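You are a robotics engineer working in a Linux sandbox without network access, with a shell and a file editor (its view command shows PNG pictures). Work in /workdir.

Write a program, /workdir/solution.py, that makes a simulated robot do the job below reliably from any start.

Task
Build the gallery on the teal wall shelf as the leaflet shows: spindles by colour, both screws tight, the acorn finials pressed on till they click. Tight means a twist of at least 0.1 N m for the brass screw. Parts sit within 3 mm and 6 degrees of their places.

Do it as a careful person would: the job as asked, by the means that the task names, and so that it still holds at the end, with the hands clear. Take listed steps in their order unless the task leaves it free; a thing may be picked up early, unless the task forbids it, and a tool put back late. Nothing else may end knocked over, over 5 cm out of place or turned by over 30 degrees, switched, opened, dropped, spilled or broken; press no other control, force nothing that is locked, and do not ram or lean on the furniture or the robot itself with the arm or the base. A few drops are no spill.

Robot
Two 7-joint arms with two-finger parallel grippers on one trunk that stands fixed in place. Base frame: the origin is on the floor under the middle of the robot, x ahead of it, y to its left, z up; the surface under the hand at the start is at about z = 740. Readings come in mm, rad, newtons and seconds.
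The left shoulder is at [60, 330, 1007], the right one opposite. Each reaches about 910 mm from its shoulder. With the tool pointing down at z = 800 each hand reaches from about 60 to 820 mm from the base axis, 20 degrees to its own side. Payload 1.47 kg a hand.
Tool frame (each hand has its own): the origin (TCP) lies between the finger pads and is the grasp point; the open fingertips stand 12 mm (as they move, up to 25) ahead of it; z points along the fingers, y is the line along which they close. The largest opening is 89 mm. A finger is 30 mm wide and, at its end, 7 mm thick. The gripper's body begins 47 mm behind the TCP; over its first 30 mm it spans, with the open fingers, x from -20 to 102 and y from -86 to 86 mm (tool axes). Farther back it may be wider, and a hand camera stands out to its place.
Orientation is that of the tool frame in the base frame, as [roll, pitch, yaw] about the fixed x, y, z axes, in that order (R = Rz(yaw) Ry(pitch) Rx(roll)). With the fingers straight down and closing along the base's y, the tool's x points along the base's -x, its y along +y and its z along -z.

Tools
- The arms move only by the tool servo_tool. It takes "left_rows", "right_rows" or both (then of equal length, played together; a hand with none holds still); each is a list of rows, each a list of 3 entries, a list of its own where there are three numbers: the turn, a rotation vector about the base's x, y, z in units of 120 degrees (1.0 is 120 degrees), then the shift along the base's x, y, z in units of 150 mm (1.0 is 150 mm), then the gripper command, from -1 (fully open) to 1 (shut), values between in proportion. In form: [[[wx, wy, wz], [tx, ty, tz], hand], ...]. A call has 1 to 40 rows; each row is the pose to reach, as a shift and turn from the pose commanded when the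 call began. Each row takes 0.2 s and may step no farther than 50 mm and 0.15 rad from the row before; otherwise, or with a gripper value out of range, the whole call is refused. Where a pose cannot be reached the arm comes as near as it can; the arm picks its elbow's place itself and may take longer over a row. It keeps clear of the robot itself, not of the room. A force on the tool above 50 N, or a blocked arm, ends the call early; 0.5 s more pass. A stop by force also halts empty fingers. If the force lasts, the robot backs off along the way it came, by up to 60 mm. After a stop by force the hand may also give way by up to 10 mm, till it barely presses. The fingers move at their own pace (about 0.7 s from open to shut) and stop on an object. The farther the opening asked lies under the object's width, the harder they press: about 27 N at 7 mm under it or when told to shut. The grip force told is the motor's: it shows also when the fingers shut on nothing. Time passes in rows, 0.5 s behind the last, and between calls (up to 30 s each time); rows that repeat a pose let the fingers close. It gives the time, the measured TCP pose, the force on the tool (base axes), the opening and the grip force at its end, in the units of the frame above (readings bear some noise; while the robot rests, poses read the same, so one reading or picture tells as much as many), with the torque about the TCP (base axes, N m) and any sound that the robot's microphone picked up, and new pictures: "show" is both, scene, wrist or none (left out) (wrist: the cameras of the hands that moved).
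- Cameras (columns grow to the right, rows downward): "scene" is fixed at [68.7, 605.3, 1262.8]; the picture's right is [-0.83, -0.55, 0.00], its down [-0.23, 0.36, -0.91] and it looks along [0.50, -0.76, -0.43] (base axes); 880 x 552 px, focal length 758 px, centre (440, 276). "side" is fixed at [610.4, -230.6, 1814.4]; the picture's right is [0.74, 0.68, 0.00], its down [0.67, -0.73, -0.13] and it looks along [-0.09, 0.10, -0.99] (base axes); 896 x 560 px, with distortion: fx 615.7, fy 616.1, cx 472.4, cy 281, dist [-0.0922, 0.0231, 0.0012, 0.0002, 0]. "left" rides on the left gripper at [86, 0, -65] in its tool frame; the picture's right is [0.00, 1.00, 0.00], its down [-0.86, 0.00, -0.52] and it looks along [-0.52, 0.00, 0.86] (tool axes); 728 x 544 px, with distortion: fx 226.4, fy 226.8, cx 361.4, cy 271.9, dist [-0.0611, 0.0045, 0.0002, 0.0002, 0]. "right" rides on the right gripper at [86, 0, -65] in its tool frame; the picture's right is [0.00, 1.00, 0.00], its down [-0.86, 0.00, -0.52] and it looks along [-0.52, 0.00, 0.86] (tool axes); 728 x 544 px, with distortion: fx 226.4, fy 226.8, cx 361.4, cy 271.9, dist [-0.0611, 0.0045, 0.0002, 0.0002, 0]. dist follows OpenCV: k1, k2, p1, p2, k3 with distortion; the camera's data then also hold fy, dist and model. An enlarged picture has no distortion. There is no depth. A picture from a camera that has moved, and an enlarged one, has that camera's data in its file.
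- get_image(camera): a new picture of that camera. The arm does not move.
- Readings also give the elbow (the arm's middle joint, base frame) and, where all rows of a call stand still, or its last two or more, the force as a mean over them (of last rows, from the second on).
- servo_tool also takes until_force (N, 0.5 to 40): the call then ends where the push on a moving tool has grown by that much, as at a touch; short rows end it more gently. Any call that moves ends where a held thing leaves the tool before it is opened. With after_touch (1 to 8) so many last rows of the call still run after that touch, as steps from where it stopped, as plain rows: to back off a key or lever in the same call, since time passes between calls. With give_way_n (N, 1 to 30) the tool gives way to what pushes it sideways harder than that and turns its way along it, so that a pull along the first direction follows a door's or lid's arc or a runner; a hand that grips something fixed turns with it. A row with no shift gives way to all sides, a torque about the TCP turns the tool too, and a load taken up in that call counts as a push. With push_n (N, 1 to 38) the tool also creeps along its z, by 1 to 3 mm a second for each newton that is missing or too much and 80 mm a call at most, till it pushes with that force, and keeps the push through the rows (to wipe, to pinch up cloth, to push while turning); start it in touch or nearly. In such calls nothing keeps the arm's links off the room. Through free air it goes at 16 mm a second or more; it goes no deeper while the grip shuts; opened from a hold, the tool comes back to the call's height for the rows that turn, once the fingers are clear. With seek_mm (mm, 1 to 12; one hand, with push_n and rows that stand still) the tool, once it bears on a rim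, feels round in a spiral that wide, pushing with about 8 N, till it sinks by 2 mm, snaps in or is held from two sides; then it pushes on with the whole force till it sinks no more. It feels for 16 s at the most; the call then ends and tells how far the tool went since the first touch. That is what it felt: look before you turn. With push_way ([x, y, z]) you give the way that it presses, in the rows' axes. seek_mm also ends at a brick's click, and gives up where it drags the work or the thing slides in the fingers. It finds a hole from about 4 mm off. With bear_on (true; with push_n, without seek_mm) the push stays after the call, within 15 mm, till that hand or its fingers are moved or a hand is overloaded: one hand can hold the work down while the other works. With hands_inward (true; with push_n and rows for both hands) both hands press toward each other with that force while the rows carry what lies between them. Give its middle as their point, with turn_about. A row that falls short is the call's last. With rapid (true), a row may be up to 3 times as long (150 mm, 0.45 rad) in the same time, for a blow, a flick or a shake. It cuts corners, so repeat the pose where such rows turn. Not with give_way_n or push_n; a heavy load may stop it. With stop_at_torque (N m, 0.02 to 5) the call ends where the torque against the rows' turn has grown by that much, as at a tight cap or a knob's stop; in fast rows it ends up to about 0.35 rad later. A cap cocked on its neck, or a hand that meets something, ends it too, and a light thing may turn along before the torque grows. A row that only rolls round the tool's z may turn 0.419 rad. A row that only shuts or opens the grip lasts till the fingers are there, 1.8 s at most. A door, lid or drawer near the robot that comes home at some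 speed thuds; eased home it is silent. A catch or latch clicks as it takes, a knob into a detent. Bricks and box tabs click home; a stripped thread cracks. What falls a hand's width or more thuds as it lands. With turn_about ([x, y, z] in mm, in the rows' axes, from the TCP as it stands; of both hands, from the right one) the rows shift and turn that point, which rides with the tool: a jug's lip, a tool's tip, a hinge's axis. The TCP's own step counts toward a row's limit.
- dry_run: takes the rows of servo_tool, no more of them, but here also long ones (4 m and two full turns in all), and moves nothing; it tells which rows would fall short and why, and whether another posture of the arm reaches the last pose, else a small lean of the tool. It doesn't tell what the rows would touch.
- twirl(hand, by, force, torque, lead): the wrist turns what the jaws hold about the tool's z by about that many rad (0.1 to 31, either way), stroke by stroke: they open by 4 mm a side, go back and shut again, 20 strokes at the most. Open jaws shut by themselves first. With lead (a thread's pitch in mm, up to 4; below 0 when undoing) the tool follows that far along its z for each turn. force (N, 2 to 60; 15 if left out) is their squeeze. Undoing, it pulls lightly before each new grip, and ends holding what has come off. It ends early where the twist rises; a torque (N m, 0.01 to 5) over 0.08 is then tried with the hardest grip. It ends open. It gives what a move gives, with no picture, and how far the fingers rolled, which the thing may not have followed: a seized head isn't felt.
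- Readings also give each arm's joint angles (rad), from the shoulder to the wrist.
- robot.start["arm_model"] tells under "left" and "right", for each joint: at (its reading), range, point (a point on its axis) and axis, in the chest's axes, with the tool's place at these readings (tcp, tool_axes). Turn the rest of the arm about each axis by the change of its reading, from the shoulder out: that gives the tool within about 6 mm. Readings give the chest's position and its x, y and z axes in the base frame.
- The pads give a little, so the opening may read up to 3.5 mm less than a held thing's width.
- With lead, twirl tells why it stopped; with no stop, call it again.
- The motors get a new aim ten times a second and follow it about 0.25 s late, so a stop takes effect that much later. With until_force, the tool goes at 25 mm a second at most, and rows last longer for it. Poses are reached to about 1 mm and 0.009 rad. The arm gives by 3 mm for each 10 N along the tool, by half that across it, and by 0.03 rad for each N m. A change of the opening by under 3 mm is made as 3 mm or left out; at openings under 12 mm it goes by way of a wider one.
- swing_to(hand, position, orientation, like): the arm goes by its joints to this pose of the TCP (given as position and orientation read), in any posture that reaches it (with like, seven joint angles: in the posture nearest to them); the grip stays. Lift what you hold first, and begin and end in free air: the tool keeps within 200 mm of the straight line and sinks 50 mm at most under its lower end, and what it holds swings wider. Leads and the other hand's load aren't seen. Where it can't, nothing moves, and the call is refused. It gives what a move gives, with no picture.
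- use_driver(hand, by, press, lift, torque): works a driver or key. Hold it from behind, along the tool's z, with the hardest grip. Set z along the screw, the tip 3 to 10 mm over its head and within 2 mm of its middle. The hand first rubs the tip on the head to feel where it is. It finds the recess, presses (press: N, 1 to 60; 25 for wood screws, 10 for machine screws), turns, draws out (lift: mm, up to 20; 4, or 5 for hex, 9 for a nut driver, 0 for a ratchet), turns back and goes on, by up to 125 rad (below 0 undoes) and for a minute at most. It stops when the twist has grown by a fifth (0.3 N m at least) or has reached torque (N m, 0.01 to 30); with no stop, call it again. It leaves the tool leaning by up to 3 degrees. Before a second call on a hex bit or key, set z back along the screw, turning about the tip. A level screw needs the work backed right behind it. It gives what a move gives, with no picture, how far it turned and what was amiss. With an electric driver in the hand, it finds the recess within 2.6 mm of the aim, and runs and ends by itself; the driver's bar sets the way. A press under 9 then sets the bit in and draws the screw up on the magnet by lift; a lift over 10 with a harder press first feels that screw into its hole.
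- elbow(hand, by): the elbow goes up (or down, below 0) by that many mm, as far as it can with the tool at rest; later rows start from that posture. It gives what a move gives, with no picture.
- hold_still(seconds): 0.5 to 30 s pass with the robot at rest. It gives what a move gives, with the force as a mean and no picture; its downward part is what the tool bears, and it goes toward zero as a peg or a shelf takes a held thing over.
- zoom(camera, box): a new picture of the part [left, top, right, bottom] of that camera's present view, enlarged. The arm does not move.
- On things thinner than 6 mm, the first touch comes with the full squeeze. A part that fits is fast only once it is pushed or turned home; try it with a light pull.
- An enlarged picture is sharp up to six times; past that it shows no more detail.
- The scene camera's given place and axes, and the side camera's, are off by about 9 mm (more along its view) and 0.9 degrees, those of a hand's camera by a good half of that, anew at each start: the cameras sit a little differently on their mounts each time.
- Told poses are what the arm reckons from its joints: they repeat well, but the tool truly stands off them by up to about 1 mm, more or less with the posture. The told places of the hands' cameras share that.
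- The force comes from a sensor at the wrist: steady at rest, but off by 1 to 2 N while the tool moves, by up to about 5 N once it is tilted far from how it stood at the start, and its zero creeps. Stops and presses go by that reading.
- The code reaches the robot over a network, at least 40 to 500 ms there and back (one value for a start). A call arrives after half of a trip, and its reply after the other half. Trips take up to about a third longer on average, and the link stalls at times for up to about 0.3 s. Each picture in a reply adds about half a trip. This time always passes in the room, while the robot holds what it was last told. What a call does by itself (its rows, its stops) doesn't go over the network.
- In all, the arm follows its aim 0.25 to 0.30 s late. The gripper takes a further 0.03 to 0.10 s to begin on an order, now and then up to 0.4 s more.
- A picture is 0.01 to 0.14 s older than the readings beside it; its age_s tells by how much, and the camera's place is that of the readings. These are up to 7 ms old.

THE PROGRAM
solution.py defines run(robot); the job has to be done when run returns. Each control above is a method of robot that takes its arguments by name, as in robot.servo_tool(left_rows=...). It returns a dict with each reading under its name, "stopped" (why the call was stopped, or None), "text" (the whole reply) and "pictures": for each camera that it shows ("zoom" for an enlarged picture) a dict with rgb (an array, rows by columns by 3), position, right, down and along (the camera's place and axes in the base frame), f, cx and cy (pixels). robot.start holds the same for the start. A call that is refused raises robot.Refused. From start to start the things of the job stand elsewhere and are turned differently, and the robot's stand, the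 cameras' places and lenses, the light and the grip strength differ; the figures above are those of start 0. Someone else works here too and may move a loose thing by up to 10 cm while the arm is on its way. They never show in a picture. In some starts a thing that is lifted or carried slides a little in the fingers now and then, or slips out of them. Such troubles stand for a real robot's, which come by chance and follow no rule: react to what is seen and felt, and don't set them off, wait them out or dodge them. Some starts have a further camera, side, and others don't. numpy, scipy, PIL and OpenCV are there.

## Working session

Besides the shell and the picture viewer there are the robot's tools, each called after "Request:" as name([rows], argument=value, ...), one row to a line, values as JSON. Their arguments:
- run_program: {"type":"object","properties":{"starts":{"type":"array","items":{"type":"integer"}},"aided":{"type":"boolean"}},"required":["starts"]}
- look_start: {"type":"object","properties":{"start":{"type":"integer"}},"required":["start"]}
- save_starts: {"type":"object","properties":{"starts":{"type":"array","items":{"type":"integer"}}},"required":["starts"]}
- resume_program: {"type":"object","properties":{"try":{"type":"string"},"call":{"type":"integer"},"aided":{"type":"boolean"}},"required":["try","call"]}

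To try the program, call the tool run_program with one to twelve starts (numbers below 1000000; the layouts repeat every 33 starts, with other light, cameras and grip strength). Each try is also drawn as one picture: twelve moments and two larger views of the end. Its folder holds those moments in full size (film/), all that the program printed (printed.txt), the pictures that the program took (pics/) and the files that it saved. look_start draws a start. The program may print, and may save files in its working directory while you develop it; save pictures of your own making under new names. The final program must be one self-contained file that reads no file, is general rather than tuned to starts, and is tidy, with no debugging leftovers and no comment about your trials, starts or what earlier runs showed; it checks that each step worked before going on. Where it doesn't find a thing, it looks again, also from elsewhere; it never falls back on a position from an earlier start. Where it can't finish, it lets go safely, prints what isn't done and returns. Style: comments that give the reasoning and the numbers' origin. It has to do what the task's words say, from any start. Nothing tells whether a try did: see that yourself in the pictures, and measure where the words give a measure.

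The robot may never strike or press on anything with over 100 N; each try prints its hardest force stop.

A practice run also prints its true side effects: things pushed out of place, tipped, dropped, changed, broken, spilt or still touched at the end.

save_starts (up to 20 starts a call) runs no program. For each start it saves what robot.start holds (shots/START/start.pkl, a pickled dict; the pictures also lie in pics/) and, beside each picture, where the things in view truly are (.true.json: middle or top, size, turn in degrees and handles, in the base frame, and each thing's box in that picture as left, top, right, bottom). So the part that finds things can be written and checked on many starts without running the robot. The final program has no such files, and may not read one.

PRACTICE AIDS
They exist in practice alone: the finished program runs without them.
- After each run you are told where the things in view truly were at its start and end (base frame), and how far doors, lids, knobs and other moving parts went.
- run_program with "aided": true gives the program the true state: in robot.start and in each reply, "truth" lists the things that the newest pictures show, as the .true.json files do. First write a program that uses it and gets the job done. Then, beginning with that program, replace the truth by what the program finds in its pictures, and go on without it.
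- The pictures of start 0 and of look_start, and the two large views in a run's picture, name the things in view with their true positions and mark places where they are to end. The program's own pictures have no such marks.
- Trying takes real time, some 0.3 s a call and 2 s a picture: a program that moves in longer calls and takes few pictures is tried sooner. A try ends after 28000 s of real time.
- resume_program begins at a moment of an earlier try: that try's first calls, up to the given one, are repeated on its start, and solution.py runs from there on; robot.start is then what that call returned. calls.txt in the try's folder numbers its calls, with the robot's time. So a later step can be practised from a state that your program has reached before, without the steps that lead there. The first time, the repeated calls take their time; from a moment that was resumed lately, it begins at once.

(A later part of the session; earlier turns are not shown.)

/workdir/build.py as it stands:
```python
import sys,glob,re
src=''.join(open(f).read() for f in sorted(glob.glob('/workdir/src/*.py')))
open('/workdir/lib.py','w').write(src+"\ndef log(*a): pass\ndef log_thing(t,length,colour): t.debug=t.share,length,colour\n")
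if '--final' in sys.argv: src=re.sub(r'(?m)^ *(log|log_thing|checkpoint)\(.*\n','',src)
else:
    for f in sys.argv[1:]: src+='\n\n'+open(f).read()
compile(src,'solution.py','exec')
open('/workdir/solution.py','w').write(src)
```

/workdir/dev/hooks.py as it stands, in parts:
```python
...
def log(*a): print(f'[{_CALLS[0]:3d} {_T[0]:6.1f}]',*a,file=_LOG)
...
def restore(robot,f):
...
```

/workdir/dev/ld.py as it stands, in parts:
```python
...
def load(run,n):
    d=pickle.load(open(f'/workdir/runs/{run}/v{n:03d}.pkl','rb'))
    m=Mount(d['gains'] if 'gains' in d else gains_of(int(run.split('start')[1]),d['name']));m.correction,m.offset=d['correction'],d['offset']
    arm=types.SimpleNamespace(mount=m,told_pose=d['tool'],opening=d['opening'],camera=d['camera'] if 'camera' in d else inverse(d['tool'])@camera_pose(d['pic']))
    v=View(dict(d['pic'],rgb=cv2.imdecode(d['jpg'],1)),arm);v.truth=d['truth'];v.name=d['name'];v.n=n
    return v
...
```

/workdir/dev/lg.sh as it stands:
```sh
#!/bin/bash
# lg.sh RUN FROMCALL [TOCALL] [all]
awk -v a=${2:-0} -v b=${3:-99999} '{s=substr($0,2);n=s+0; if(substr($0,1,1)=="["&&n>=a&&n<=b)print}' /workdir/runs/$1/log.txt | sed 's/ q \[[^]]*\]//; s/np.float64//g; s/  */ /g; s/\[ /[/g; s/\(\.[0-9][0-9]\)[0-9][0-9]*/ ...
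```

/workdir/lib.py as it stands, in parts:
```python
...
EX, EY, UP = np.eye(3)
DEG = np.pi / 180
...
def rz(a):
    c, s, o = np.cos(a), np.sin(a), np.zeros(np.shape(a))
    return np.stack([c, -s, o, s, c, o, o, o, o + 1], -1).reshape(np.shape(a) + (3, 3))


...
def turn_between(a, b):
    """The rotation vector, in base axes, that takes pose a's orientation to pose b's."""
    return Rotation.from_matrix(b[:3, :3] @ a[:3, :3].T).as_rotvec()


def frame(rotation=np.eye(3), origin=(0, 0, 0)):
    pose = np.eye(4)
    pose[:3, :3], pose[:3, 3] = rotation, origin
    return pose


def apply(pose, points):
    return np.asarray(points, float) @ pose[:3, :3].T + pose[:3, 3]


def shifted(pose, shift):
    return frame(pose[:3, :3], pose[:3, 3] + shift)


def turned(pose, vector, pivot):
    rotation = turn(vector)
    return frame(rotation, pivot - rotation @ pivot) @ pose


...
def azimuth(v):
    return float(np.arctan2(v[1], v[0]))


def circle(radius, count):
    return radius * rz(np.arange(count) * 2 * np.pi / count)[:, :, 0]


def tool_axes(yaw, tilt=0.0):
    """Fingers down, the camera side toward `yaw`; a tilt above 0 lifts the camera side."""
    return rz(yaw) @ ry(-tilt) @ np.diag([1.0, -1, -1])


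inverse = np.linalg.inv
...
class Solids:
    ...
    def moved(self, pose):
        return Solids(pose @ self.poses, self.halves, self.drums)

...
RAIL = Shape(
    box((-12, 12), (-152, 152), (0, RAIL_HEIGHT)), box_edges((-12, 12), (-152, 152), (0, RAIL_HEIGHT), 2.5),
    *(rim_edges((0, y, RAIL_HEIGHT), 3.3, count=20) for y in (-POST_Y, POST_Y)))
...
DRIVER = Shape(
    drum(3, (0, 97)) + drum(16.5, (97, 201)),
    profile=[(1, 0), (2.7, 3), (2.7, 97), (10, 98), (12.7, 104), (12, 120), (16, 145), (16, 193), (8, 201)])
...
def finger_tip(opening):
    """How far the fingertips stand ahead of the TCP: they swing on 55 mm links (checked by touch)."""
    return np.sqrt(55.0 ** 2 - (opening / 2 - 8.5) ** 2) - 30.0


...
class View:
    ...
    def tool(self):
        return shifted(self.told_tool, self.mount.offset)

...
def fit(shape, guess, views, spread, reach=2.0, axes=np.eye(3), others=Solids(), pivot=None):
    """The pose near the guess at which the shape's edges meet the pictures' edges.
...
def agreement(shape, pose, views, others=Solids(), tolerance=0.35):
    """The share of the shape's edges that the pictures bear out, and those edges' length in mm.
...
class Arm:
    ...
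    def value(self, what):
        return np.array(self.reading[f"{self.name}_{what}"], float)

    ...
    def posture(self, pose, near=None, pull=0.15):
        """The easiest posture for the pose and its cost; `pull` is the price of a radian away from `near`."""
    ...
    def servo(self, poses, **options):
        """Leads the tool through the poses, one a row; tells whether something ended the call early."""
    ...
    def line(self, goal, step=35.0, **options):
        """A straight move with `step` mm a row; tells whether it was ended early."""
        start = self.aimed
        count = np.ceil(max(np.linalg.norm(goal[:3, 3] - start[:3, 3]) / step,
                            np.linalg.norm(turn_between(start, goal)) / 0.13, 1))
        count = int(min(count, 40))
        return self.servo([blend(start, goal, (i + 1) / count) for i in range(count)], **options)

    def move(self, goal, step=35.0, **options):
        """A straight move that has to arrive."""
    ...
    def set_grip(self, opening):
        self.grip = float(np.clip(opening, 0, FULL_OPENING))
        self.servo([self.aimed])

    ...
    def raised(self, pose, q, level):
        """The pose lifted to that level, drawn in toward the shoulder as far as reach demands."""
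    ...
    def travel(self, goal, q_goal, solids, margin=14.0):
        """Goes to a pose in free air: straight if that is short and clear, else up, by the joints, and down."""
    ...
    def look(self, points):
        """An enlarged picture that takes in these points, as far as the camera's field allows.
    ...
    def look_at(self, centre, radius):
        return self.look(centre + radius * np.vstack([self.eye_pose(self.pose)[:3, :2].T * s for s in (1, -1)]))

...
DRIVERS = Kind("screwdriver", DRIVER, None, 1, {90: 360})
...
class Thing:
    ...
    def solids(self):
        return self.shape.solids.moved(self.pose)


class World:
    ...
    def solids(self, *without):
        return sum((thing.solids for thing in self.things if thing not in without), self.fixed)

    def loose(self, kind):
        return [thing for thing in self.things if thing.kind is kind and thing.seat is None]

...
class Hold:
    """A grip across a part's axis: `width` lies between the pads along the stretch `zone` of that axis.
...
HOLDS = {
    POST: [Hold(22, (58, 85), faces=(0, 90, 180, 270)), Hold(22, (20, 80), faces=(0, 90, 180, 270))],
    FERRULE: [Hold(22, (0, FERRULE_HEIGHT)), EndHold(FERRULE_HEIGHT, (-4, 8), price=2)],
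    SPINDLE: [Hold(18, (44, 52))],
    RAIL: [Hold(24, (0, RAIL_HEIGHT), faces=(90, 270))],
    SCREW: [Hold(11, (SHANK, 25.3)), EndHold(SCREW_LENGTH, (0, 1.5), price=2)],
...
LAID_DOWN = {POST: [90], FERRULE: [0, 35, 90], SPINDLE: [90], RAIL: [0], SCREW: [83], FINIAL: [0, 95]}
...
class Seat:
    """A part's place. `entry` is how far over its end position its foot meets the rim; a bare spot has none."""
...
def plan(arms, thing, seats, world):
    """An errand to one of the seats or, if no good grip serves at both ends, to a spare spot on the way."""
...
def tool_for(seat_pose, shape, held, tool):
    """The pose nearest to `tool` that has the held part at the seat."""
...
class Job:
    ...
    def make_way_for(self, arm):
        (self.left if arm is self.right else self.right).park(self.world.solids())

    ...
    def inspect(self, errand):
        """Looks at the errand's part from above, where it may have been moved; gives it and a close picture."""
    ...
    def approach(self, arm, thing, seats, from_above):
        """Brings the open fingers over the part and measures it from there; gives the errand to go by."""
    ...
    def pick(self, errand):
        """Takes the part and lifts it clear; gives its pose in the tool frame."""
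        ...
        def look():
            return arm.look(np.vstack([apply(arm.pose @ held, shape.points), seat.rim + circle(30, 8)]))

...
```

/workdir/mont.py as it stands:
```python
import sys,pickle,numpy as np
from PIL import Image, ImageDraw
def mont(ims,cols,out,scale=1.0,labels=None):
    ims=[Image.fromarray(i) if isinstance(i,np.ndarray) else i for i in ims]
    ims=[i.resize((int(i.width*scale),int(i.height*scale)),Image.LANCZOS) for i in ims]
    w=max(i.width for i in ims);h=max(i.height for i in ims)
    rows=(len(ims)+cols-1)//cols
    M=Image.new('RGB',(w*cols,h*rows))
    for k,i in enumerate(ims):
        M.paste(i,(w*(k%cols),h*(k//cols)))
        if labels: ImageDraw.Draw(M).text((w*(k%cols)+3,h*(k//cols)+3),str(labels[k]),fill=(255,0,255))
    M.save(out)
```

```bash
cd /workdir; cat dev/x_tw.py dev/t_v.py dev/ld.py dev/prof.py dev/t_plan.py dev/mkworld.py; ls runs; df -h . | tail -1
```

```text
EXPERIMENT={}
def run(robot):
    job=restore(robot,'/workdir/runs/012_start14/cp0559.pkl');world=job.world
    seat=job.steps[4][0];head=seat.rim;arm=job.right
    job.make_way_for(arm)
    pose=frame(tool_axes(0),head+finger_tip(19)*UP);q=arm.posture(pose)[0]
    arm.set_grip(23);over,q=arm.raised(pose,q,pose[2,3]+20);arm.travel(over,q,world.solids())
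    def where():
        v=arm.look_at(head,30);R=world.shelf@frame(origin=(0,0,70));err=fit(RAIL,R,[v],(2,2,.4,.003,.003,.005),3,pivot=head)
        h=apply(err,(0,-135,16));log('HOLE in tool',apply(inverse(v.tool),h),'base',h,'T',arm.value('ft_torque'),arm.value('wrist_force'),arm.joints);return h
    h=where();pose=frame(pose[:3,:3],h+25*UP)
    arm.move(shifted(pose,4*UP));arm.line(shifted(pose,-5*UP),2,until_force=2.5);z=arm.pose[2,3];log('touch',z-pose[2,3]);pose[2,3]=z
    def at(a,dz): return shifted(pose@frame(rz(a)),dz*UP)
    def roll(a,b,za,zb,**o):
        n=int(np.ceil(abs(b-a)/0.35))+1;return arm.servo([at(a+(b-a)*(i+1)/n,za+(zb-za)*(i+1)/n) for i in range(n)],**o)
    a=0
    def cross():
        v=arm.look_at(head,14);R=world.shelf@frame(origin=(0,0,70))
        ang=np.arange(360)*DEG;best=None
        for dx in np.arange(-2,2.1,.2):
          for dy in np.arange(-2,2.1,.2):
            c=np.array([h[0]+dx,h[1]+dy,h[2]+3.9]);L=[sample(v.lab,v.project(c+circle(r,360))[None])[0,:,0] for r in (3.0,3.9)]
            s=np.percentile(L[1],10)
            if best is None or s>best[0]: best=s,L[0]
        log('CROSS %.0f'%(np.angle((-best[1]*np.exp(4j*ang)).sum())/4/DEG))
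    for k in range(9):
        roll(a,-2.0,1.5,1.5);a=-2.0
        arm.set_grip(0)
        n=10;st=arm.servo([at(-2+4*(i+1)/n,1.5-0.64*(i+1)/n) for i in range(n)]);a=2
        arm.set_grip(23)
    def twist(dz,lim,rate,span=1.6):
        nonlocal a
        roll(a,-0.8,1.5,1.5);a=-0.8;arm.move(at(a,dz));arm.set_grip(0)
        st=arm.servo([at(a+rate*(i+1),dz) for i in range(int(span/rate))],stop_at_torque=lim)
        a=azimuth((inverse(pose)@arm.pose)[:,0]);log('TWIST dz',dz,'lim',lim,'rate',rate,'rolled %.2f'%(a+.8),st and arm.reading['stopped'][30:50],arm.opening,arm.value('wrist_force'),arm.value('ft_torque')[2],'%.1f'%(arm.pose[2,3]-pose[2,3]))
        arm.set_grip(23);cross()
    twist(0.3,0.3,0.1)
    for lim in (0.04,0.06,0.08,0.09,0.1,0.11): twist(0.2,lim,0.04,0.8)
    for lim in (0.1,0.12,0.14,0.17): twist(0.2,lim,0.4,2.4)
    for lim in (0.12,0.14,0.17): twist(-1.5,lim,0.1)
    for tq in (0.25,0.12):
        roll(a,0,1.5,1.5);arm.move(at(0,0.3))
        arm.call('twirl',hand='right',by=3,torque=tq,force=60);log(arm.reading['text'].split('\n')[-3:],arm.pose[:3,3]-pose[:3,3]);arm.aim=arm.told_pose;cross();a=azimuth((inverse(pose)@arm.pose)[:,0]);arm.set_grip(23)
from ld import *
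from mont import mont
import sys,re
ims=[];lab=[]
for a in sys.argv[3:]:
    run,calls=a.split(':');txt=open(f'/workdir/runs/{run}/log.txt').read()
    for c in calls.split(','):
        n=int(re.search(r'\[ *%s +[0-9.]+\] view (\d+)'%c,txt).group(1));ims.append(load(run,n).rgb);lab.append(f'{c} v{n}')
mont(ims,int(sys.argv[1]),'/workdir/pics/m.png',float(sys.argv[2]),lab)
import pickle,glob,types,cv2,numpy as np
import lib
from lib import *
np.set_printoptions(precision=2,suppress=True,linewidth=200)
@functools.lru_cache(None)
def gains_of(i,name): return white_balance(pickle.load(open(f'/workdir/shots/{i}/start.pkl','rb'))['pictures'][name]['rgb'])
def load(run,n):
    d=pickle.load(open(f'/workdir/runs/{run}/v{n:03d}.pkl','rb'))
    m=Mount(d['gains'] if 'gains' in d else gains_of(int(run.split('start')[1]),d['name']));m.correction,m.offset=d['correction'],d['offset']
    arm=types.SimpleNamespace(mount=m,told_pose=d['tool'],opening=d['opening'],camera=d['camera'] if 'camera' in d else inverse(d['tool'])@camera_pose(d['pic']))
    v=View(dict(d['pic'],rgb=cv2.imdecode(d['jpg'],1)),arm);v.truth=d['truth'];v.name=d['name'];v.n=n
    return v
def draw(v,items,im=None):
    im=v.rgb.copy() if im is None else im
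    for it in items:
        shape,pose=it[:2];col=it[2] if len(it)>2 else (255,0,0)
        P,T,_=v.outline(shape,pose)
        for a,b in zip(v.project(P-T*.3),v.project(P+T*.3)): cv2.line(im,tuple((a*16).astype(int).tolist()),tuple((b*16).astype(int).tolist()),col,1,cv2.LINE_AA,4)
    return im
def shelf_of(run): return pickle.load(open(f'/workdir/runs/{run}/shelf.pkl','rb'))
SV=[7,8,9,10,17,18,19,20]
def mosaic(views,shelf,z,xr=(-260,300),yr=(-540,540),step=0.6):
    X,Y=np.meshgrid(np.arange(xr[1],xr[0],-step),np.arange(yr[1],yr[0],-step),indexing='ij')
    G=apply(shelf,np.stack([X,Y,0*X+z],-1));best=np.full(X.shape,1e9);out=np.zeros(X.shape+(3,),np.uint8)
    for v in views:
        d=np.linalg.norm((G-v.eye)[...,:2],axis=-1);px=v.project(G);d[~v.shows(G)|(px[...,1]>470)]+=1e9
        m=d<best;out[m]=sample(v.rgb,px)[m];best=np.minimum(best,d)
    return out
def gridded(im,xr,yr,step,every=50):
    im=im.copy()
    for x in range(-1000,1000,every):
        r=int((xr[1]-x)/step)
        if 0<=r<im.shape[0]: im[r,::3]=(255,0,255);cv2.putText(im,str(x),(2,r-2),0,.4,(255,0,255))
        c=int((yr[1]-x)/step)
        if 0<=c<im.shape[1]: im[::3,c]=(255,0,255);cv2.putText(im,str(x),(c+2,12),0,.4,(255,0,255))
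    return im
from ld import *
def refine(profile,groups,extra=(),crease=55*DEG,fixed=(),iters=8,sig=0.5,solids=None):
    """groups: list of [pose, views, spread]"""
    p0=np.array(profile,float);p=p0.copy();mk=lambda q:Shape(solids or drum(1,(0,1)),*extra,profile=q,crease=crease)
    for it in range(iters):
        S=mk(p);dE=[]
        for k in range(p.size):
            q=p.copy();q.flat[k]+=1e-5;dE.append((mk(q).edges[:,:3]-S.edges[:,:3])/1e-5)
        dE=np.array(dE);idx={tuple(r):i for i,r in enumerate(S.edges)}
        J=[];O=[];W=[];T=[];n=p.size+6*len(groups);reach=max(0.5,1.5*0.75**it)
        for g,(pose,views,spread) in enumerate(groups):
            piv=apply(pose,S.middle)
            for v in views:
                P,Tn,seen=v.outline(S,pose);ii=[idx[tuple(r)] for r in seen]
                sl,of,co,le=v.match(P,Tn,reach);j=np.zeros((len(P),n));sc=v.scale(piv)
                j[:,:p.size]=np.einsum('kpi,pi->pk',dE[:,ii]@pose[:3,:3].T,sl)*sig
                j[:,p.size+6*g:p.size+6*g+6]=np.hstack([sl,np.cross(P-piv,sl)])*spread
                J.append(j);O.append(of);W.append(edge_weights(co,le)/(1+(0.1*sc)**2));T.append(np.full(len(P),max(.8,.5*reach*sc)))
        J=np.vstack(J)
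        for k in fixed: J[:,k]=0
        st=robust_step(J,*map(np.concatenate,(O,W,T)),np.r_[((p-p0)/sig).ravel(),np.zeros(6*len(groups))])
        p+=st[:p.size].reshape(p.shape)*sig
        for i in range(1,len(p)): p[i,1]=max(p[i,1],p[i-1,1]+0.01)
        for g,G in enumerate(groups):
            c=st[p.size+6*g:][:6]*G[2];G[0]=shifted(turned(G[0],c[3:],apply(G[0],S.middle)),c[:3])
    S=mk(p);print(np.array([agreement(S,g[0],g[1],tolerance=0.2)[0] for g in groups]))
    print([tuple(np.round(r,2).tolist()) for r in p]);return S
from mkworld import *
for i in sys.argv[1:]:
    w=world_of('009_start'+i);arms=arms_of(int(i));print('start',i,w.shelf[:3,3]);T=0;out=[]
    for step in leaflet_steps(w.shelf):
        for k in dict.fromkeys(s.kind for s in step):
            for t in w.loose(k):
                t0=time.time();free=[s for s in step if s.kind is k and s.thing is None];e=plan(arms,t,free,w);T+=time.time()-t0
                head=f'  {k.name:14s} {(t.middle-w.shelf[:3,3]).round()} tilt {np.arccos(t.pose[2,2])/DEG:3.0f}'
                if e is not None and not e.seat.entry:
                    print(head,'RELAY',e.arm.name[0],'%.1f'%e.cost,type(e.hold).__name__,yt(e.pick),'open',e.opening,'->',(e.seat.pose[:3,3]-w.shelf[:3,3]).round(),yt(e.place))
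                    t.pose=e.seat.pose;t.set_aside=True;e=plan(arms,t,free,w);head='      then'
                if e is None or not e.seat.entry:
                    print(head,'NO PLAN');s=[s for s in step if s.kind is k and s.thing is None][0]
                else:
                    s=e.seat
                    if len(sys.argv)==2 or e.cost>4.5: print(head,e.arm.name[0],'%.1f'%e.cost,yt(e.pick),'open',e.opening,'->',(s.pose[1,3]-w.shelf[1,3]).round(),yt(e.place),e.q_pick,e.q_place)
                s.thing=t;t.seat=s;t.pose=s.pose
    print('  time %.0f'%T)
import sys,time
sys.path.insert(0,'/workdir/dev')
from ld import *
KINDS={k.name:k for k in SMALL_KINDS+LONG_KINDS}
def world_of(run):
    import os
    f=f'/workdir/runs/{run}/world.pkl'
    if not os.path.exists(f):
        vs=[load(run,n) for n in SV];S=shelf_of(run);w=World(S);w.find_board(vs)
        for k in LONG_KINDS: w.find_long(k,vs,*((apply(S,(330,0,0)),200) if k is LEAFLETS else (apply(S,(0,0,0)),400)))
        w.find_small(vs)
        pickle.dump((w.shelf,w.board,[(t.kind.name,t.pose,t.merit) for t in w.things]),open(f,'wb'))
    S,B,T=pickle.load(open(f,'rb'));w=World(S);w.board=B
    for n,p,m in T:
        t=Thing(KINDS[n],p);t.merit=m;w.things.append(t)
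    return w
def arms_of(i):
    r=types.SimpleNamespace(start=pickle.load(open(f'/workdir/shots/{i}/start.pkl','rb')))
    return [Arm(r,n) for n in('left','right')]
def yt(p): return 'yaw %4.0f tilt %4.0f'%(azimuth(np.cross(p[:3,1],-UP))/DEG,np.arctan2(p[2,0],-p[2,2])/DEG)
002_start0
003_start0
004_start0
005_start0
006_start0
006_start1
006_start2
006_start3
007_start0
007_start1
008_start1
009_start0
009_start1
009_start10
009_start11
009_start12
009_start14
009_start15
009_start18
009_start2
009_start7
009_start8
009_start9
010_start14
010_start9
011_start14
011_start9
012_start10
012_start14
012_start7
012_start9
013_start14
014_start14
015_start14
/dev/vda        252G  2.9G   79G   4% /
```

View /workdir/start0/pics/000_side.png

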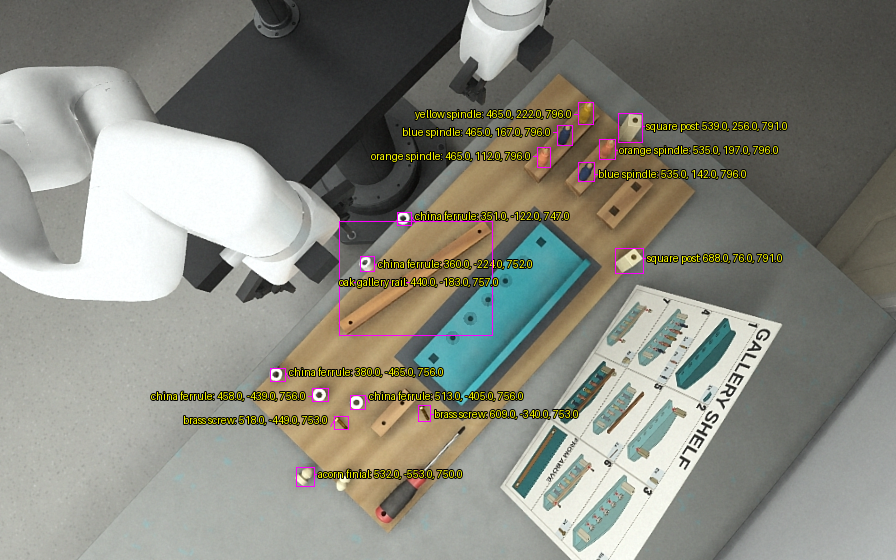

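```bash
cd /workdir; W=200 dev/lg.sh 015_start14 0 9999 | grep -E "TWIST|CROSS|twirl|HOLE|touch|about" | cut -c1-260; ls runs/015_start14 | head -50
```

```text
567 HOLE in tool [-0.09 -0.55 45.35] base [608.24 -212.61 855.45] T [0.03 -0.07 0.01] [-0.5 -0.1 -0.1] [0.12 0.36 0.11 1.77 -0.05 1.01 0.24]
569 touch -0.15
609 TWIST dz 0.3 lim 0.3 rate 0.1 rolled 1.60 False 10.3 [-0.4 -2.5 0. ] 0.02 0.5
612 CROSS 10
616 TWIST dz 0.2 lim 0.04 rate 0.04 rolled 0.19 the torque grew by 10.3 [-0.3 -0.2 -0.1] -0.01 0.4
619 CROSS 7
623 TWIST dz 0.2 lim 0.06 rate 0.04 rolled 0.39 : the torque grew by 10.3 [-0.5 -0.3 0. ] -0.01 0.4
626 CROSS -3
630 TWIST dz 0.2 lim 0.08 rate 0.04 rolled 0.53 : the torque grew by 10.3 [-0.3 -0.2 0.2] 0.01 0.5
633 CROSS -9
637 TWIST dz 0.2 lim 0.09 rate 0.04 rolled 0.06 the torque grew by 10.8 [-0.2 0.1 0.1] 0.0 0.1
640 CROSS -13
644 TWIST dz 0.2 lim 0.1 rate 0.04 rolled 0.03 the torque grew by 10.3 [-0.6 0.2 0.2] 0.0 0.3
647 CROSS -15
651 TWIST dz 0.2 lim 0.11 rate 0.04 rolled 0.06 the torque grew by 10.3 [-0.6 0.1 0.2] 0.0 0.5
654 CROSS -17
658 TWIST dz 0.2 lim 0.1 rate 0.4 rolled 0.18 the torque grew by 10.8 [-0.4 -0.3 0.3] 0.04 0.5
661 CROSS -19
665 TWIST dz 0.2 lim 0.12 rate 0.4 rolled 0.24 the torque grew by 10.3 [-0.3 0.3 0.4] -0.03 0.4
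668 CROSS -4
672 TWIST dz 0.2 lim 0.14 rate 0.4 rolled 2.00 False 10.8 [-0.6 -0.4 0.3] 0.06 0.3
675 CROSS -21
679 TWIST dz 0.2 lim 0.17 rate 0.4 rolled 2.00 False 10.8 [-0.5 0.2 -0.2] 0.02 0.4
682 CROSS -28
686 TWIST dz -1.5 lim 0.12 rate 0.1 rolled 0.21 the torque grew by 10.3 [-0.4 0.3 0.7] 0.02 0.1
689 CROSS -21
693 TWIST dz -1.5 lim 0.14 rate 0.1 rolled 1.60 False 10.3 [-1.3 -0.2 5.3] 0.04 0.0
696 CROSS -23
calls.txt
film
film.png
log.txt
pics
printed.txt
solution.py
v139.pkl
v140.pkl
v141.pkl
v142.pkl
v143.pkl
v144.pkl
v145.pkl
v146.pkl
v147.pkl
v148.pkl
v149.pkl
v150.pkl
v151.pkl
v152.pkl
```

```bash
cd /workdir; W=190 dev/lg.sh 012_start7 0 9999 | grep -v -E "^[0-9]+ +(r|l) " | head -40; echo; W=230 dev/lg.sh 012_start14 624 9999 | grep -E "INSERTED|until_force': 22|held|seat" | head; python3 - <<'E'
import pickle
d=pickle.load(open('/workdir/runs/015_start14/v152.pkl','rb'))
for t in d['truth']: 
    if 'screw' in str(t): print(t)
E
```

```text
0 EXP 2
76 CHECKPOINT 76 0 cpu 39
82 inspect post [499.75 133.67 791.69] [0. -0. 1.] [1. 108.16 0.73] moved [-0.31 0.33 0.02]
82 plan right Hold 0.4 [498.56 132.44 827.11] yaw 44 tilt 15 34 -> [658.03 -262.51 754.23] yaw 0 tilt 15
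86 approach [499.65 133.69 791.12] [0. 0. 1.] ((0.96), (181.21)) 0.61
88 picked [-18.27 -0.42 76.3 ] [0.26 -0. -0.97] [-0.2 -0.2 0.3]
94 settled [0.53 0.31 0.15] [-0.39 0.62 1.87]
94 held [0.79 0.75 0.45 0.51 0.48 0.44] [0.15 -0.38 -0.32] [-0.23 -0.42 -0.22]
94 seat [1. 244.03] [0.21 0.4 -0.09] [-0.16 0.14 0.49]
97 settled [0.14 -0.25 0.11] [3.62 2.8 3.38]
97 held [0.78 0.78 0.6 0.5 0.39 0.39] [-0.5 -0.04 0.48] [-0.35 0.3 -0.04]
97 seat [1. 189.4] [0.32 0.2 -0.11] [-0.09 0.08 0.73]
101 held [0.82 0.63 0.61 0.65 0.64 0.62] [0.11 0.1 -0.55] [0.19 -0.83 -0.11]
101 INSERTED post [0.58 0.02 13.03] [-0.07 0.03 13.59] [0. -0.1 0. ]
104 settled [0.3 -0.2 0.19] [-0. -2. 0.]
104 held [0.86 0.62 0.65 0.45 0.46 0.42] [-0.04 0.02 0.04] [-0.01 0.13 -0.06]
104 seat [0.99 183.58] [0.3 0.2 -0.14] [-0.13 0.08 0.36]
107 settled [0.79 -0.11 0.59] [-4.92 2.81 -2.04]
107 held [0.8 0.55 0.6 0.46 0.4 0.4 ] [-0.02 -0.02 0.02] [0.01 -0.02 0.06]
107 seat [1. 184.45] [0.21 0.06 -0.05] [-0.05 0.11 0.33]
111 held [0.8 0.59 0.6 0.59 0.68 0.52] [-0.13 0.01 -0.06] [-0.03 -0.22 -0. ]
111 INSERTED post [0.2 -0.27 13.25] [-0.1 -0.3 13.28] [-1.5 1.3 -1.1]
114 settled [0.1 -0.4 -0.12] [-1.94 -1.99 -0.54]
114 held [0.82 0.63 0.61 0.49 0.44 0.44] [0.03 0.03 -0.02] [0.03 -0.01 -0.02]
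114 seat [1. 187.24] [0.13 0.23 -0.13] [-0.11 0.09 1.03]
117 settled [0.98 -0.57 0.11] [-2.67 0.07 -2.69]
117 held [0.79 0.58 0.6 0.52 0.46 0.48] [0.19 -0.02 -0.16] [-0.08 -0.13 0.01]
117 seat [1. 188.22] [0.4 0.14 -0.14] [-0.09 0.14 1.38]
121 held [0.85 0.6 0.57 0.6 0.63 0.54] [-0.35 -0.04 -0.26] [-0.09 -0.86 0.06]
121 INSERTED post [1.44 -0.63 14.13] [0.39 -0.64 14.28] [-0.2 0.3 0. ]
122 TROUBLE it does not go in
122 FAILED it does not go in

644 held [1. 0.96 0.55 0.57 0.41 0.36 0.96 0.95 0.48 0.5 0.5 ] [-0.59 0.23 0.15] [0.01 -1.51 0.19]
644 seat [0.56 131.24] [-1. -0.93 -0.05] [0.04 0.1 0.1 ]
647 held [1. 0.96 0.59 0.58 0.53 0.28 0.96 0.95 0.46 0.4 0.42] [-0.44 0.01 0.43] [0. -0.95 0.16]
647 seat [1. 81.69] [-0.14 -1.09 -0.05] [0.03 -0.18 -0.96]
649 r sv 6 {'until_force': 22} p [604. -230.1 870.1] yaw 75 tilt 91 w 20.7 27.9 F [-3.6 -0.7 14.6] T [0.25 0.03 -0.16] ['heard: snap']
651 held [1. 0.96 0.94 0.49 0.67 0.75] [1.66 0.02 0.86] [-0.01 -0.53 -0.06]
651 INSERTED finial [0.84 1.96 -3.37] [1.02 2.62 -1.69] [-3.3 -0.7 14.3]
679 held [1. 0.96 0.96 0.96 0.45 0.37 0.96 0.2 0.41 0.38 0.35] [-0.75 0.15 0.63] [-0.11 -0.13 0. ]
679 seat [0.87 222.32] [1.41 -0.62 -0.2 ] [-0.27 -0.08 -2.62]
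682 held [1. 0.96 0.96 0.71 0.52 0.36 0.96 0.47 0.39 0.37 0.33] [-0.34 0.01 0.28] [-0.02 0.48 0.01]
{'name': 'brass screw', 'centre': [608.0, -213.0, 845.0], 'size': [11.0, 11.0, 27.0], 'yaw': -114.0, 'tilt': 0, 'foot_top_z': [832.0, 859.0]}
{'name': 'brass screw', 'centre': [609.0, 57.0, 851.0], 'size': [11.0, 11.0, 27.0], 'yaw': 162.0, 'tilt': 0, 'foot_top_z': [838.0, 865.0]}
```

```bash
cd /workdir; python3 - <<'E'
import pickle
for n in range(139,153):
    d=pickle.load(open(f'/workdir/runs/015_start14/v{n}.pkl','rb'))
    print(n,d['call'],[(t['name'][:5],t['centre'][1:],t['yaw']) for t in d['truth'] if ('screw' in t['name'] or 'post' in t['name']) and t['centre'][1]<-100])
print([ (t['name'],t['centre']) for t in d['truth']])
E
cd dev; python3 t_v.py 2 0.6 012_start7:97,101
```

```text
139 567 [('squar', [-213.0, 796.0], 180.0), ('brass', [-213.0, 851.0], -90.0)]
140 612 [('squar', [-213.0, 796.0], 177.0), ('brass', [-213.0, 845.0], -73.0)]
141 619 [('squar', [-213.0, 796.0], 177.0), ('brass', [-213.0, 845.0], -82.0)]
142 626 [('squar', [-213.0, 796.0], 177.0), ('brass', [-213.0, 845.0], -91.0)]
143 633 [('squar', [-213.0, 796.0], 177.0), ('brass', [-213.0, 845.0], -98.0)]
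144 640 [('squar', [-213.0, 796.0], 177.0), ('brass', [-213.0, 845.0], -102.0)]
145 647 [('squar', [-213.0, 796.0], 177.0), ('brass', [-213.0, 845.0], -105.0)]
146 654 [('squar', [-213.0, 796.0], 177.0), ('brass', [-213.0, 845.0], -106.0)]
147 661 [('squar', [-213.0, 796.0], 177.0), ('brass', [-213.0, 845.0], -110.0)]
148 668 [('squar', [-213.0, 796.0], 177.0), ('brass', [-213.0, 845.0], -92.0)]
149 675 [('squar', [-213.0, 796.0], 177.0), ('brass', [-213.0, 845.0], -111.0)]
150 682 [('squar', [-213.0, 796.0], 176.0), ('brass', [-213.0, 845.0], -113.0)]
151 689 [('squar', [-213.0, 796.0], 177.0), ('brass', [-213.0, 845.0], -113.0)]
152 696 [('squar', [-213.0, 796.0], 176.0), ('brass', [-213.0, 845.0], -114.0)]
[('china ferrule', [608.0, 10.0, 773.0]), ('blue spindle', [609.0, -166.0, 800.0]), ('china ferrule', [609.0, -165.0, 773.0]), ('orange spindle', [609.0, -34.0, 800.0]), ('china ferrule', [608.0, -122.0, 773.0]), ('yellow spindle', [608.0, -78.0, 800.0]), ('china ferrule', [608.0, -34.0, 773.0]), ('orange spindle', [608.0, -122.0, 800.0]), ('china ferrule', [609.0, -78.0, 773.0]), ('blue spindle', [609.0, 10.0, 800.0]), ('oak gallery rail', [609.0, -79.0, 847.0]), ('square post', [609.0, 57.0, 796.0]), ('square post', [608.0, -213.0, 796.0]), ('brass screw', [608.0, -213.0, 845.0]), ('acorn finial', [543.0, -449.0, 759.0]), ('brass screw', [609.0, 57.0, 851.0])]
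```

View /workdir/pics/m.png

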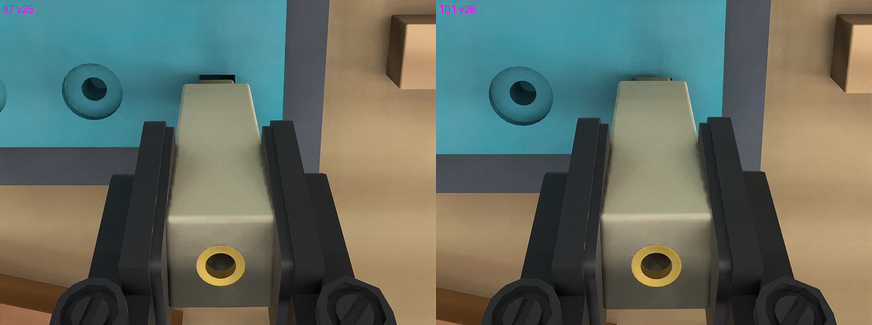

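```bash
cd /workdir
cat > dev/x_dr.py <<'E'
EXPERIMENT={}
def yaws():
    return [(t['name'][:5],t['centre'][2],t['yaw']) for t in (_TRUTH[0] or []) if ('screw' in t['name'] or 'post' in t['name']) and t['centre'][1]<-100]
def run(robot):
    job=restore(robot,'/workdir/runs/012_start14/cp0559.pkl');world=job.world
    seat=job.steps[4][0];head=seat.rim;arm=job.right
    job.make_way_for(arm)
    pose=frame(tool_axes(0),head+finger_tip(19)*UP);q=arm.posture(pose)[0]
    arm.set_grip(23);over,q=arm.raised(pose,q,pose[2,3]+20);arm.travel(over,q,world.solids())
    def where():
        v=arm.look_at(head,30);R=world.shelf@frame(origin=(0,0,70));err=fit(RAIL,R,[v],(2,2,.4,.003,.003,.005),3,pivot=head)
        return apply(err,(0,-135,16))
    h=where();pose=frame(pose[:3,:3],h+25*UP)
    arm.move(shifted(pose,4*UP));arm.line(shifted(pose,-5*UP),2,until_force=2.5);z=arm.pose[2,3];pose[2,3]=z
    def at(a,dz): return shifted(pose@frame(rz(a)),dz*UP)
    def roll(a,b,za,zb,**o):
        n=int(np.ceil(abs(b-a)/0.35))+1;return arm.servo([at(a+(b-a)*(i+1)/n,za+(zb-za)*(i+1)/n) for i in range(n)],**o)
    a=0
    for k in range(11):
        roll(a,-2.0,0.9,0.9);a=-2.0
        arm.set_grip(0)
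        n=10;st=arm.servo([at(-2+4*(i+1)/n,0.9-0.64*(i+1)/n) for i in range(n)]);a=2
        if st: arm.move(at(a:=azimuth((inverse(pose)@arm.pose)[:,0]),0.9))
        arm.set_grip(23)
        if k>6: arm.look_at(head,14);log('STROKE',k,st,yaws())
    arm.move(shifted(arm.aimed,25*UP))
    seat.thing.pose=shifted(seat.pose,-9*UP)
    HOLDS[DRIVER]=[Hold(32,(140,165))];LAID_DOWN[DRIVER]=[]
    dseat=Seat(DRIVERS,frame(origin=h+1.5*UP),3)
    drv=world.loose(DRIVERS)[0];log('driver',drv.pose,drv.share)
    errand=plan([arm],drv,[dseat],world)
    drv,view=job.inspect(errand)
    arm.look_at(drv.pose[:3,3],12);arm.look_at(apply(drv.pose,(0,0,150)),60)
    errand=job.approach(arm,drv,[dseat],view)
    home=drv.pose;held=job.pick(errand);log('HELD',held,arm.opening)
    goal=tool_for(dseat.pose,DRIVER,held,errand.place)
    tip=dseat.pose[:3,3]
    radial=azimuth(tip-arm.shoulder)
    goal=turned(goal,(radial+60*DEG-azimuth(goal[:3,2]))*UP,tip)
    over=shifted(goal,20*UP);q=arm.posture(over)[0];log('Q',q,[arm.posture(turned(over,-k*0.4*UP,tip))[0] for k in range(6)])
    arm.travel(over,q,world.solids())
    def swing(by,step,**o):
        s=arm.aimed;n=int(round(abs(by)/step));c=(s@held)[:3,3]
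        st=arm.servo([turned(s,by*(i+1)/n*UP,c) for i in range(n)],**o)
        return st,turn_between(s,arm.pose)[2]
    for lim in (0.02,0.04,0.07,0.1):
        r=swing(-0.5,0.04,stop_at_torque=lim);log('FREE',lim,r,arm.value('ft_torque'));arm.move(over)
    for gap in (8,4):
        view=arm.look(np.vstack([apply(arm.pose@held,[(0,0,0),(0,0,60)]),tip+circle(25,8)]))
        p=fit(DRIVER,view.tool@held,[view],(1,1,1,.01,.02,.01),3,axes=view.tool[:3,:3]);log('tip moved',p[:3,3]-(view.tool@held)[:3,3],agreement(DRIVER,p,[view]));held=inverse(view.tool)@p
        R=world.shelf@frame(origin=(0,0,70));err=fit(RAIL,R,[view],(2,2,.4,.003,.003,.005),3,pivot=head,others=DRIVER.solids.moved(p));hh=apply(err,(0,-135,16));log('hole',hh-h)
        goal=tool_for(frame(origin=hh+1.5*UP),DRIVER,held,goal);arm.move(shifted(goal,gap*UP),6)
    arm.look_at(tip,12)
    arm.line(shifted(goal,-6*UP),2,until_force=5);log('tip at',(arm.pose@held)[:3,3]-hh);arm.look_at(tip,12);log(yaws())
    tot=0
    for lim in (0.08,0.1,0.1,0.13,0.16,0.2,0.25,0.3):
        for _ in range(4):
            st,by=swing(-0.48,0.04,stop_at_torque=lim,push_n=8,push_way=[0,0,-1]);tot+=by;T=arm.value('ft_torque');F=arm.value('wrist_force')
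            arm.look_at(tip,12);log('SWING lim',lim,st,'by %.0f tot %.0f'%(by/DEG,tot/DEG),'tip',(arm.pose@held)[:3,3]-hh,yaws(),T,F,arm.value('ft_torque'))
            if st or tot<-2.3: break
        if tot<-2.3: break
    arm.move(shifted(arm.aimed,20*UP));arm.look_at(tip,12);log(yaws())
E
python3 build.py dev/hooks.py dev/x_dr.py
```

```text
(no output)
```

Request:
resume_program(try="012_start14", call=559, aided=true)

```text
start 14: the program crashed; ended at 979 s after 81 calls; force stops 0; side effects: gallery driver is still touched; picture: runs/016_start14/film.png
truly, at the start (base frame, mm): china ferrule middle [434.0, -418.0, 756.0], turned 138.0 degrees; blue spindle middle [515.0, 217.0, 796.0], turned -90.0 degrees; china ferrule middle [514.0, -389.0, 756.0], turned -10.0 degrees; orange spindle middle [585.0, 247.0, 796.0], turned -90.0 degrees; china ferrule middle [430.0, -150.0, 756.0], turned -123.0 degrees; yellow spindle middle [515.0, 272.0, 796.0], turned -90.0 degrees; china ferrule middle [462.0, -516.0, 747.0], turned 132.0 degrees; orange spindle middle [515.0, 162.0, 796.0], turned -90.0 degrees; china ferrule middle [421.0, -281.0, 756.0], turned 65.0 degrees; blue spindle middle [585.0, 192.0, 796.0], turned -90.0 degrees; oak gallery rail middle [491.0, -37.0, 757.0], turned 95.0 degrees; square post middle [619.0, 310.0, 791.0], turned 140.0 degrees; square post middle [765.0, -125.0, 782.0], turned 156.0 degrees; brass screw middle [546.0, -313.0, 753.0], turned -118.0 degrees; acorn finial middle [543.0, -449.0, 759.0], turned -173.0 degrees; brass screw middle [651.0, -385.0, 753.0], turned 18.0 degrees
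truly, at the end (base frame, mm): china ferrule middle [608.0, 9.0, 773.0], turned -148.0 degrees; blue spindle middle [608.0, -166.0, 800.0], turned -41.0 degrees; china ferrule middle [609.0, -165.0, 773.0], turned 7.0 degrees; orange spindle middle [609.0, -34.0, 800.0], turned -133.0 degrees; china ferrule middle [608.0, -122.0, 773.0], turned -69.0 degrees; yellow spindle middle [609.0, -78.0, 800.0], turned -105.0 degrees; china ferrule middle [608.0, -34.0, 773.0], turned -34.0 degrees; orange spindle middle [608.0, -122.0, 800.0], turned -109.0 degrees; china ferrule middle [608.0, -78.0, 773.0], turned 170.0 degrees; blue spindle middle [609.0, 10.0, 800.0], turned -165.0 degrees; oak gallery rail middle [609.0, -78.0, 847.0], turned 90.0 degrees; square post middle [609.0, 57.0, 796.0], turned 180.0 degrees; square post middle [608.0, -213.0, 796.0], turned 176.0 degrees; brass screw middle [608.0, -213.0, 845.0], turned -113.0 degrees; acorn finial middle [543.0, -449.0, 759.0], turned -173.0 degrees; brass screw middle [609.0, 57.0, 851.0], turned 163.0 degrees
Traceback (most recent call last):
  File "solution.py", line 1971, in run
    arm.travel(over,q,world.solids())
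    ~~~~~~~~~~^^^^^^^^^^^^^^^^^^^^^^^
  File "solution.py", line 925, in travel
    self.swing(self.forward(q)[0], q)
    ~~~~~~~~~~^^^^^^^^^^^^^^^^^^^^^^^
  File "solution.py", line 850, in swing
    self.call("swing_to", hand=self.name, position=told[:3, 3].tolist(), like=q.tolist(),
    ~~~~~~~~~^^^^^^^^^^^^^^^^^^^^^^^^^^^^^^^^^^^^^^^^^^^^^^^^^^^^^^^^^^^^^^^^^^^^^^^^^^^^
  File "solution.py", line 1896, in _logged_call
    try: r=_call(self,control,**a)
           ~~~~~^^^^^^^^^^^^^^^^^^
  File "solution.py", line 808, in call
    raise Trouble(f"{control} was refused: {refusal}") from None
<run_path>.Trouble: swing_to was refused: it found no way there; nothing moved
```

```bash
cd /workdir; W=260 dev/lg.sh 016_start14 595 9999 all | grep -v -E " r sv (1|10|13) p" | tail -32; grep -A3 -E "\] Q " runs/016_start14/log.txt; tail -3 runs/016_start14/log.txt | cut -c1-300
```

```text
603 view 140 right f 1330
603 STROKE 7 False [('squar', 796.0, 177.0), ('brass', 846.0, -119.0)]
609 view 141 right f 1332
609 STROKE 8 False [('squar', 797.0, 177.0), ('brass', 846.0, 10.0)]
615 view 142 right f 1333
615 STROKE 9 False [('squar', 796.0, 176.0), ('brass', 845.0, -111.0)]
621 view 143 right f 1330
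621 STROKE 10 False [('squar', 797.0, 176.0), ('brass', 845.0, -113.0)]
622 driver [[-0. 1. 0.02 719.48]
623 r swing_to p [679.4 -322.7 893.6] yaw -45 tilt 19 w 22.8 0.1 F [-0.4 -0.4 -0.2] T [0.06 -0.06 0.04] 
625 view 144 right f 398
627 view 145 right f 425
627 inspect screwdriver [722.62 -366.81 765.5 ] [0.01 -1. 0. ] [0.54 467.46 1. ] moved [0.95 -0.17 0.02]
629 view 146 right f 1318
631 view 147 right f 797
631 plan right Hold 1.7 [723.39 -418.8 776.25] yaw -89 tilt 0 44 -> [608.26 -212.61 856.86] yaw -60 tilt 90
633 r swing_to p [723.1 -418.7 820.1] yaw -89 tilt 0 w 43.7 0.0 F [-1. -0.5 -0.1] T [0.08 -0.14 0.01] 
635 view 148 right f 333
635 approach [722.41 -366.76 765.09] [0.01 -1. 0.01] ((0.53), (354.90)) 1.29
636 r sv 6 {'until_force': 4} p [723.1 -418.9 776. ] yaw -89 tilt 0 w 43.7 0.0 F [-1. 0.1 -0.1] T [-0.01 -0.13 0.01] 
637 picked [-152.77 -0.28 12.02] [1. 0. -0.01] [-0.6 0. -0.3]
638 r sv 4 p [723. -418.9 816.8] yaw -89 tilt 0 w 33.6 28.6 F [-0.8 -0.2 -0.6] T [0. -0.12 0.01] 
638 HELD [[0.01 -0. 1. -152.77]
638 Q [0.42 0.39 -0.76 2.07 1.76 1.75 -2.34] [array([0.42, 0.39, -0.76, 2.07, 1.76, 1.75, -2.34]), array([0.59, 0.05, -0.73, 2.38, 2.03, 1.22, -2.49]), array([-0.81, -0.18, 0.88, 2.53, 2.66, 0.95, -2.69]), array([1.38, -0.28, -1.08, 2.54, -2.83, 0.91, 2.69]), 
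639 r sv 3 p [723.3 -418.5 896.7] yaw -89 tilt 0 w 33.6 28.1 F [-0.2 -0.1 -0.6] T [-0.02 -0.03 0. ] 
640 REFUSED swing_to swing_to was refused: it found no way there; nothing moved
[638  976.5] Q [ 0.42  0.39 -0.76  2.07  1.76  1.75 -2.34] [array([ 0.42,  0.39, -0.76,  2.07,  1.76,  1.75, -2.34]), array([ 0.59,  0.05, -0.73,  2.38,  2.03,  1.22, -2.49]), array([-0.81, -0.18,  0.88,  2.53,  2.66,  0.95, -2.69]), array([ 1.38, -0.28, -1.08,  2.54, -2.83,  0.91,  2.69]), array([-1.29, -1.5 ,  1.52,  2.56, -0.03, -0.36,  1.51]), array([ 0.8 ,  0.23, -0.15,  2.15, -1.67,  1.42,  2.39])]
[639  979.0]    r servo_tool 3  p [ 723.3 -418.5  896.7] yaw -89 tilt 0 w 33.6 28.1 F [-0.2 -0.1 -0.6] T [-0.02 -0.03  0.  ] q [-0.1   0.78 -0.06  1.12  0.04  1.24  1.4 ]  
[640  979.0]   REFUSED swing_to swing_to was refused: it found no way there; nothing moved
[638  976.5] Q [ 0.42  0.39 -0.76  2.07  1.76  1.75 -2.34] [array([ 0.42,  0.39, -0.76,  2.07,  1.76,  1.75, -2.34]), array([ 0.59,  0.05, -0.73,  2.38,  2.03,  1.22, -2.49]), array([-0.81, -0.18,  0.88,  2.53,  2.66,  0.95, -2.69]), array([ 1.38, -0.28, -1.08,  2.54, -2.83,  0.91,  2.69]), array([-
[639  979.0]    r servo_tool 3  p [ 723.3 -418.5  896.7] yaw -89 tilt 0 w 33.6 28.1 F [-0.2 -0.1 -0.6] T [-0.02 -0.03  0.  ] q [-0.1   0.78 -0.06  1.12  0.04  1.24  1.4 ]  
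[640  979.0]   REFUSED swing_to swing_to was refused: it found no way there; nothing moved
```

```bash
cd /workdir/dev; python3 t_v.py 2 0.7 016_start14:629,631,635,621
```

```text
(no output)
```

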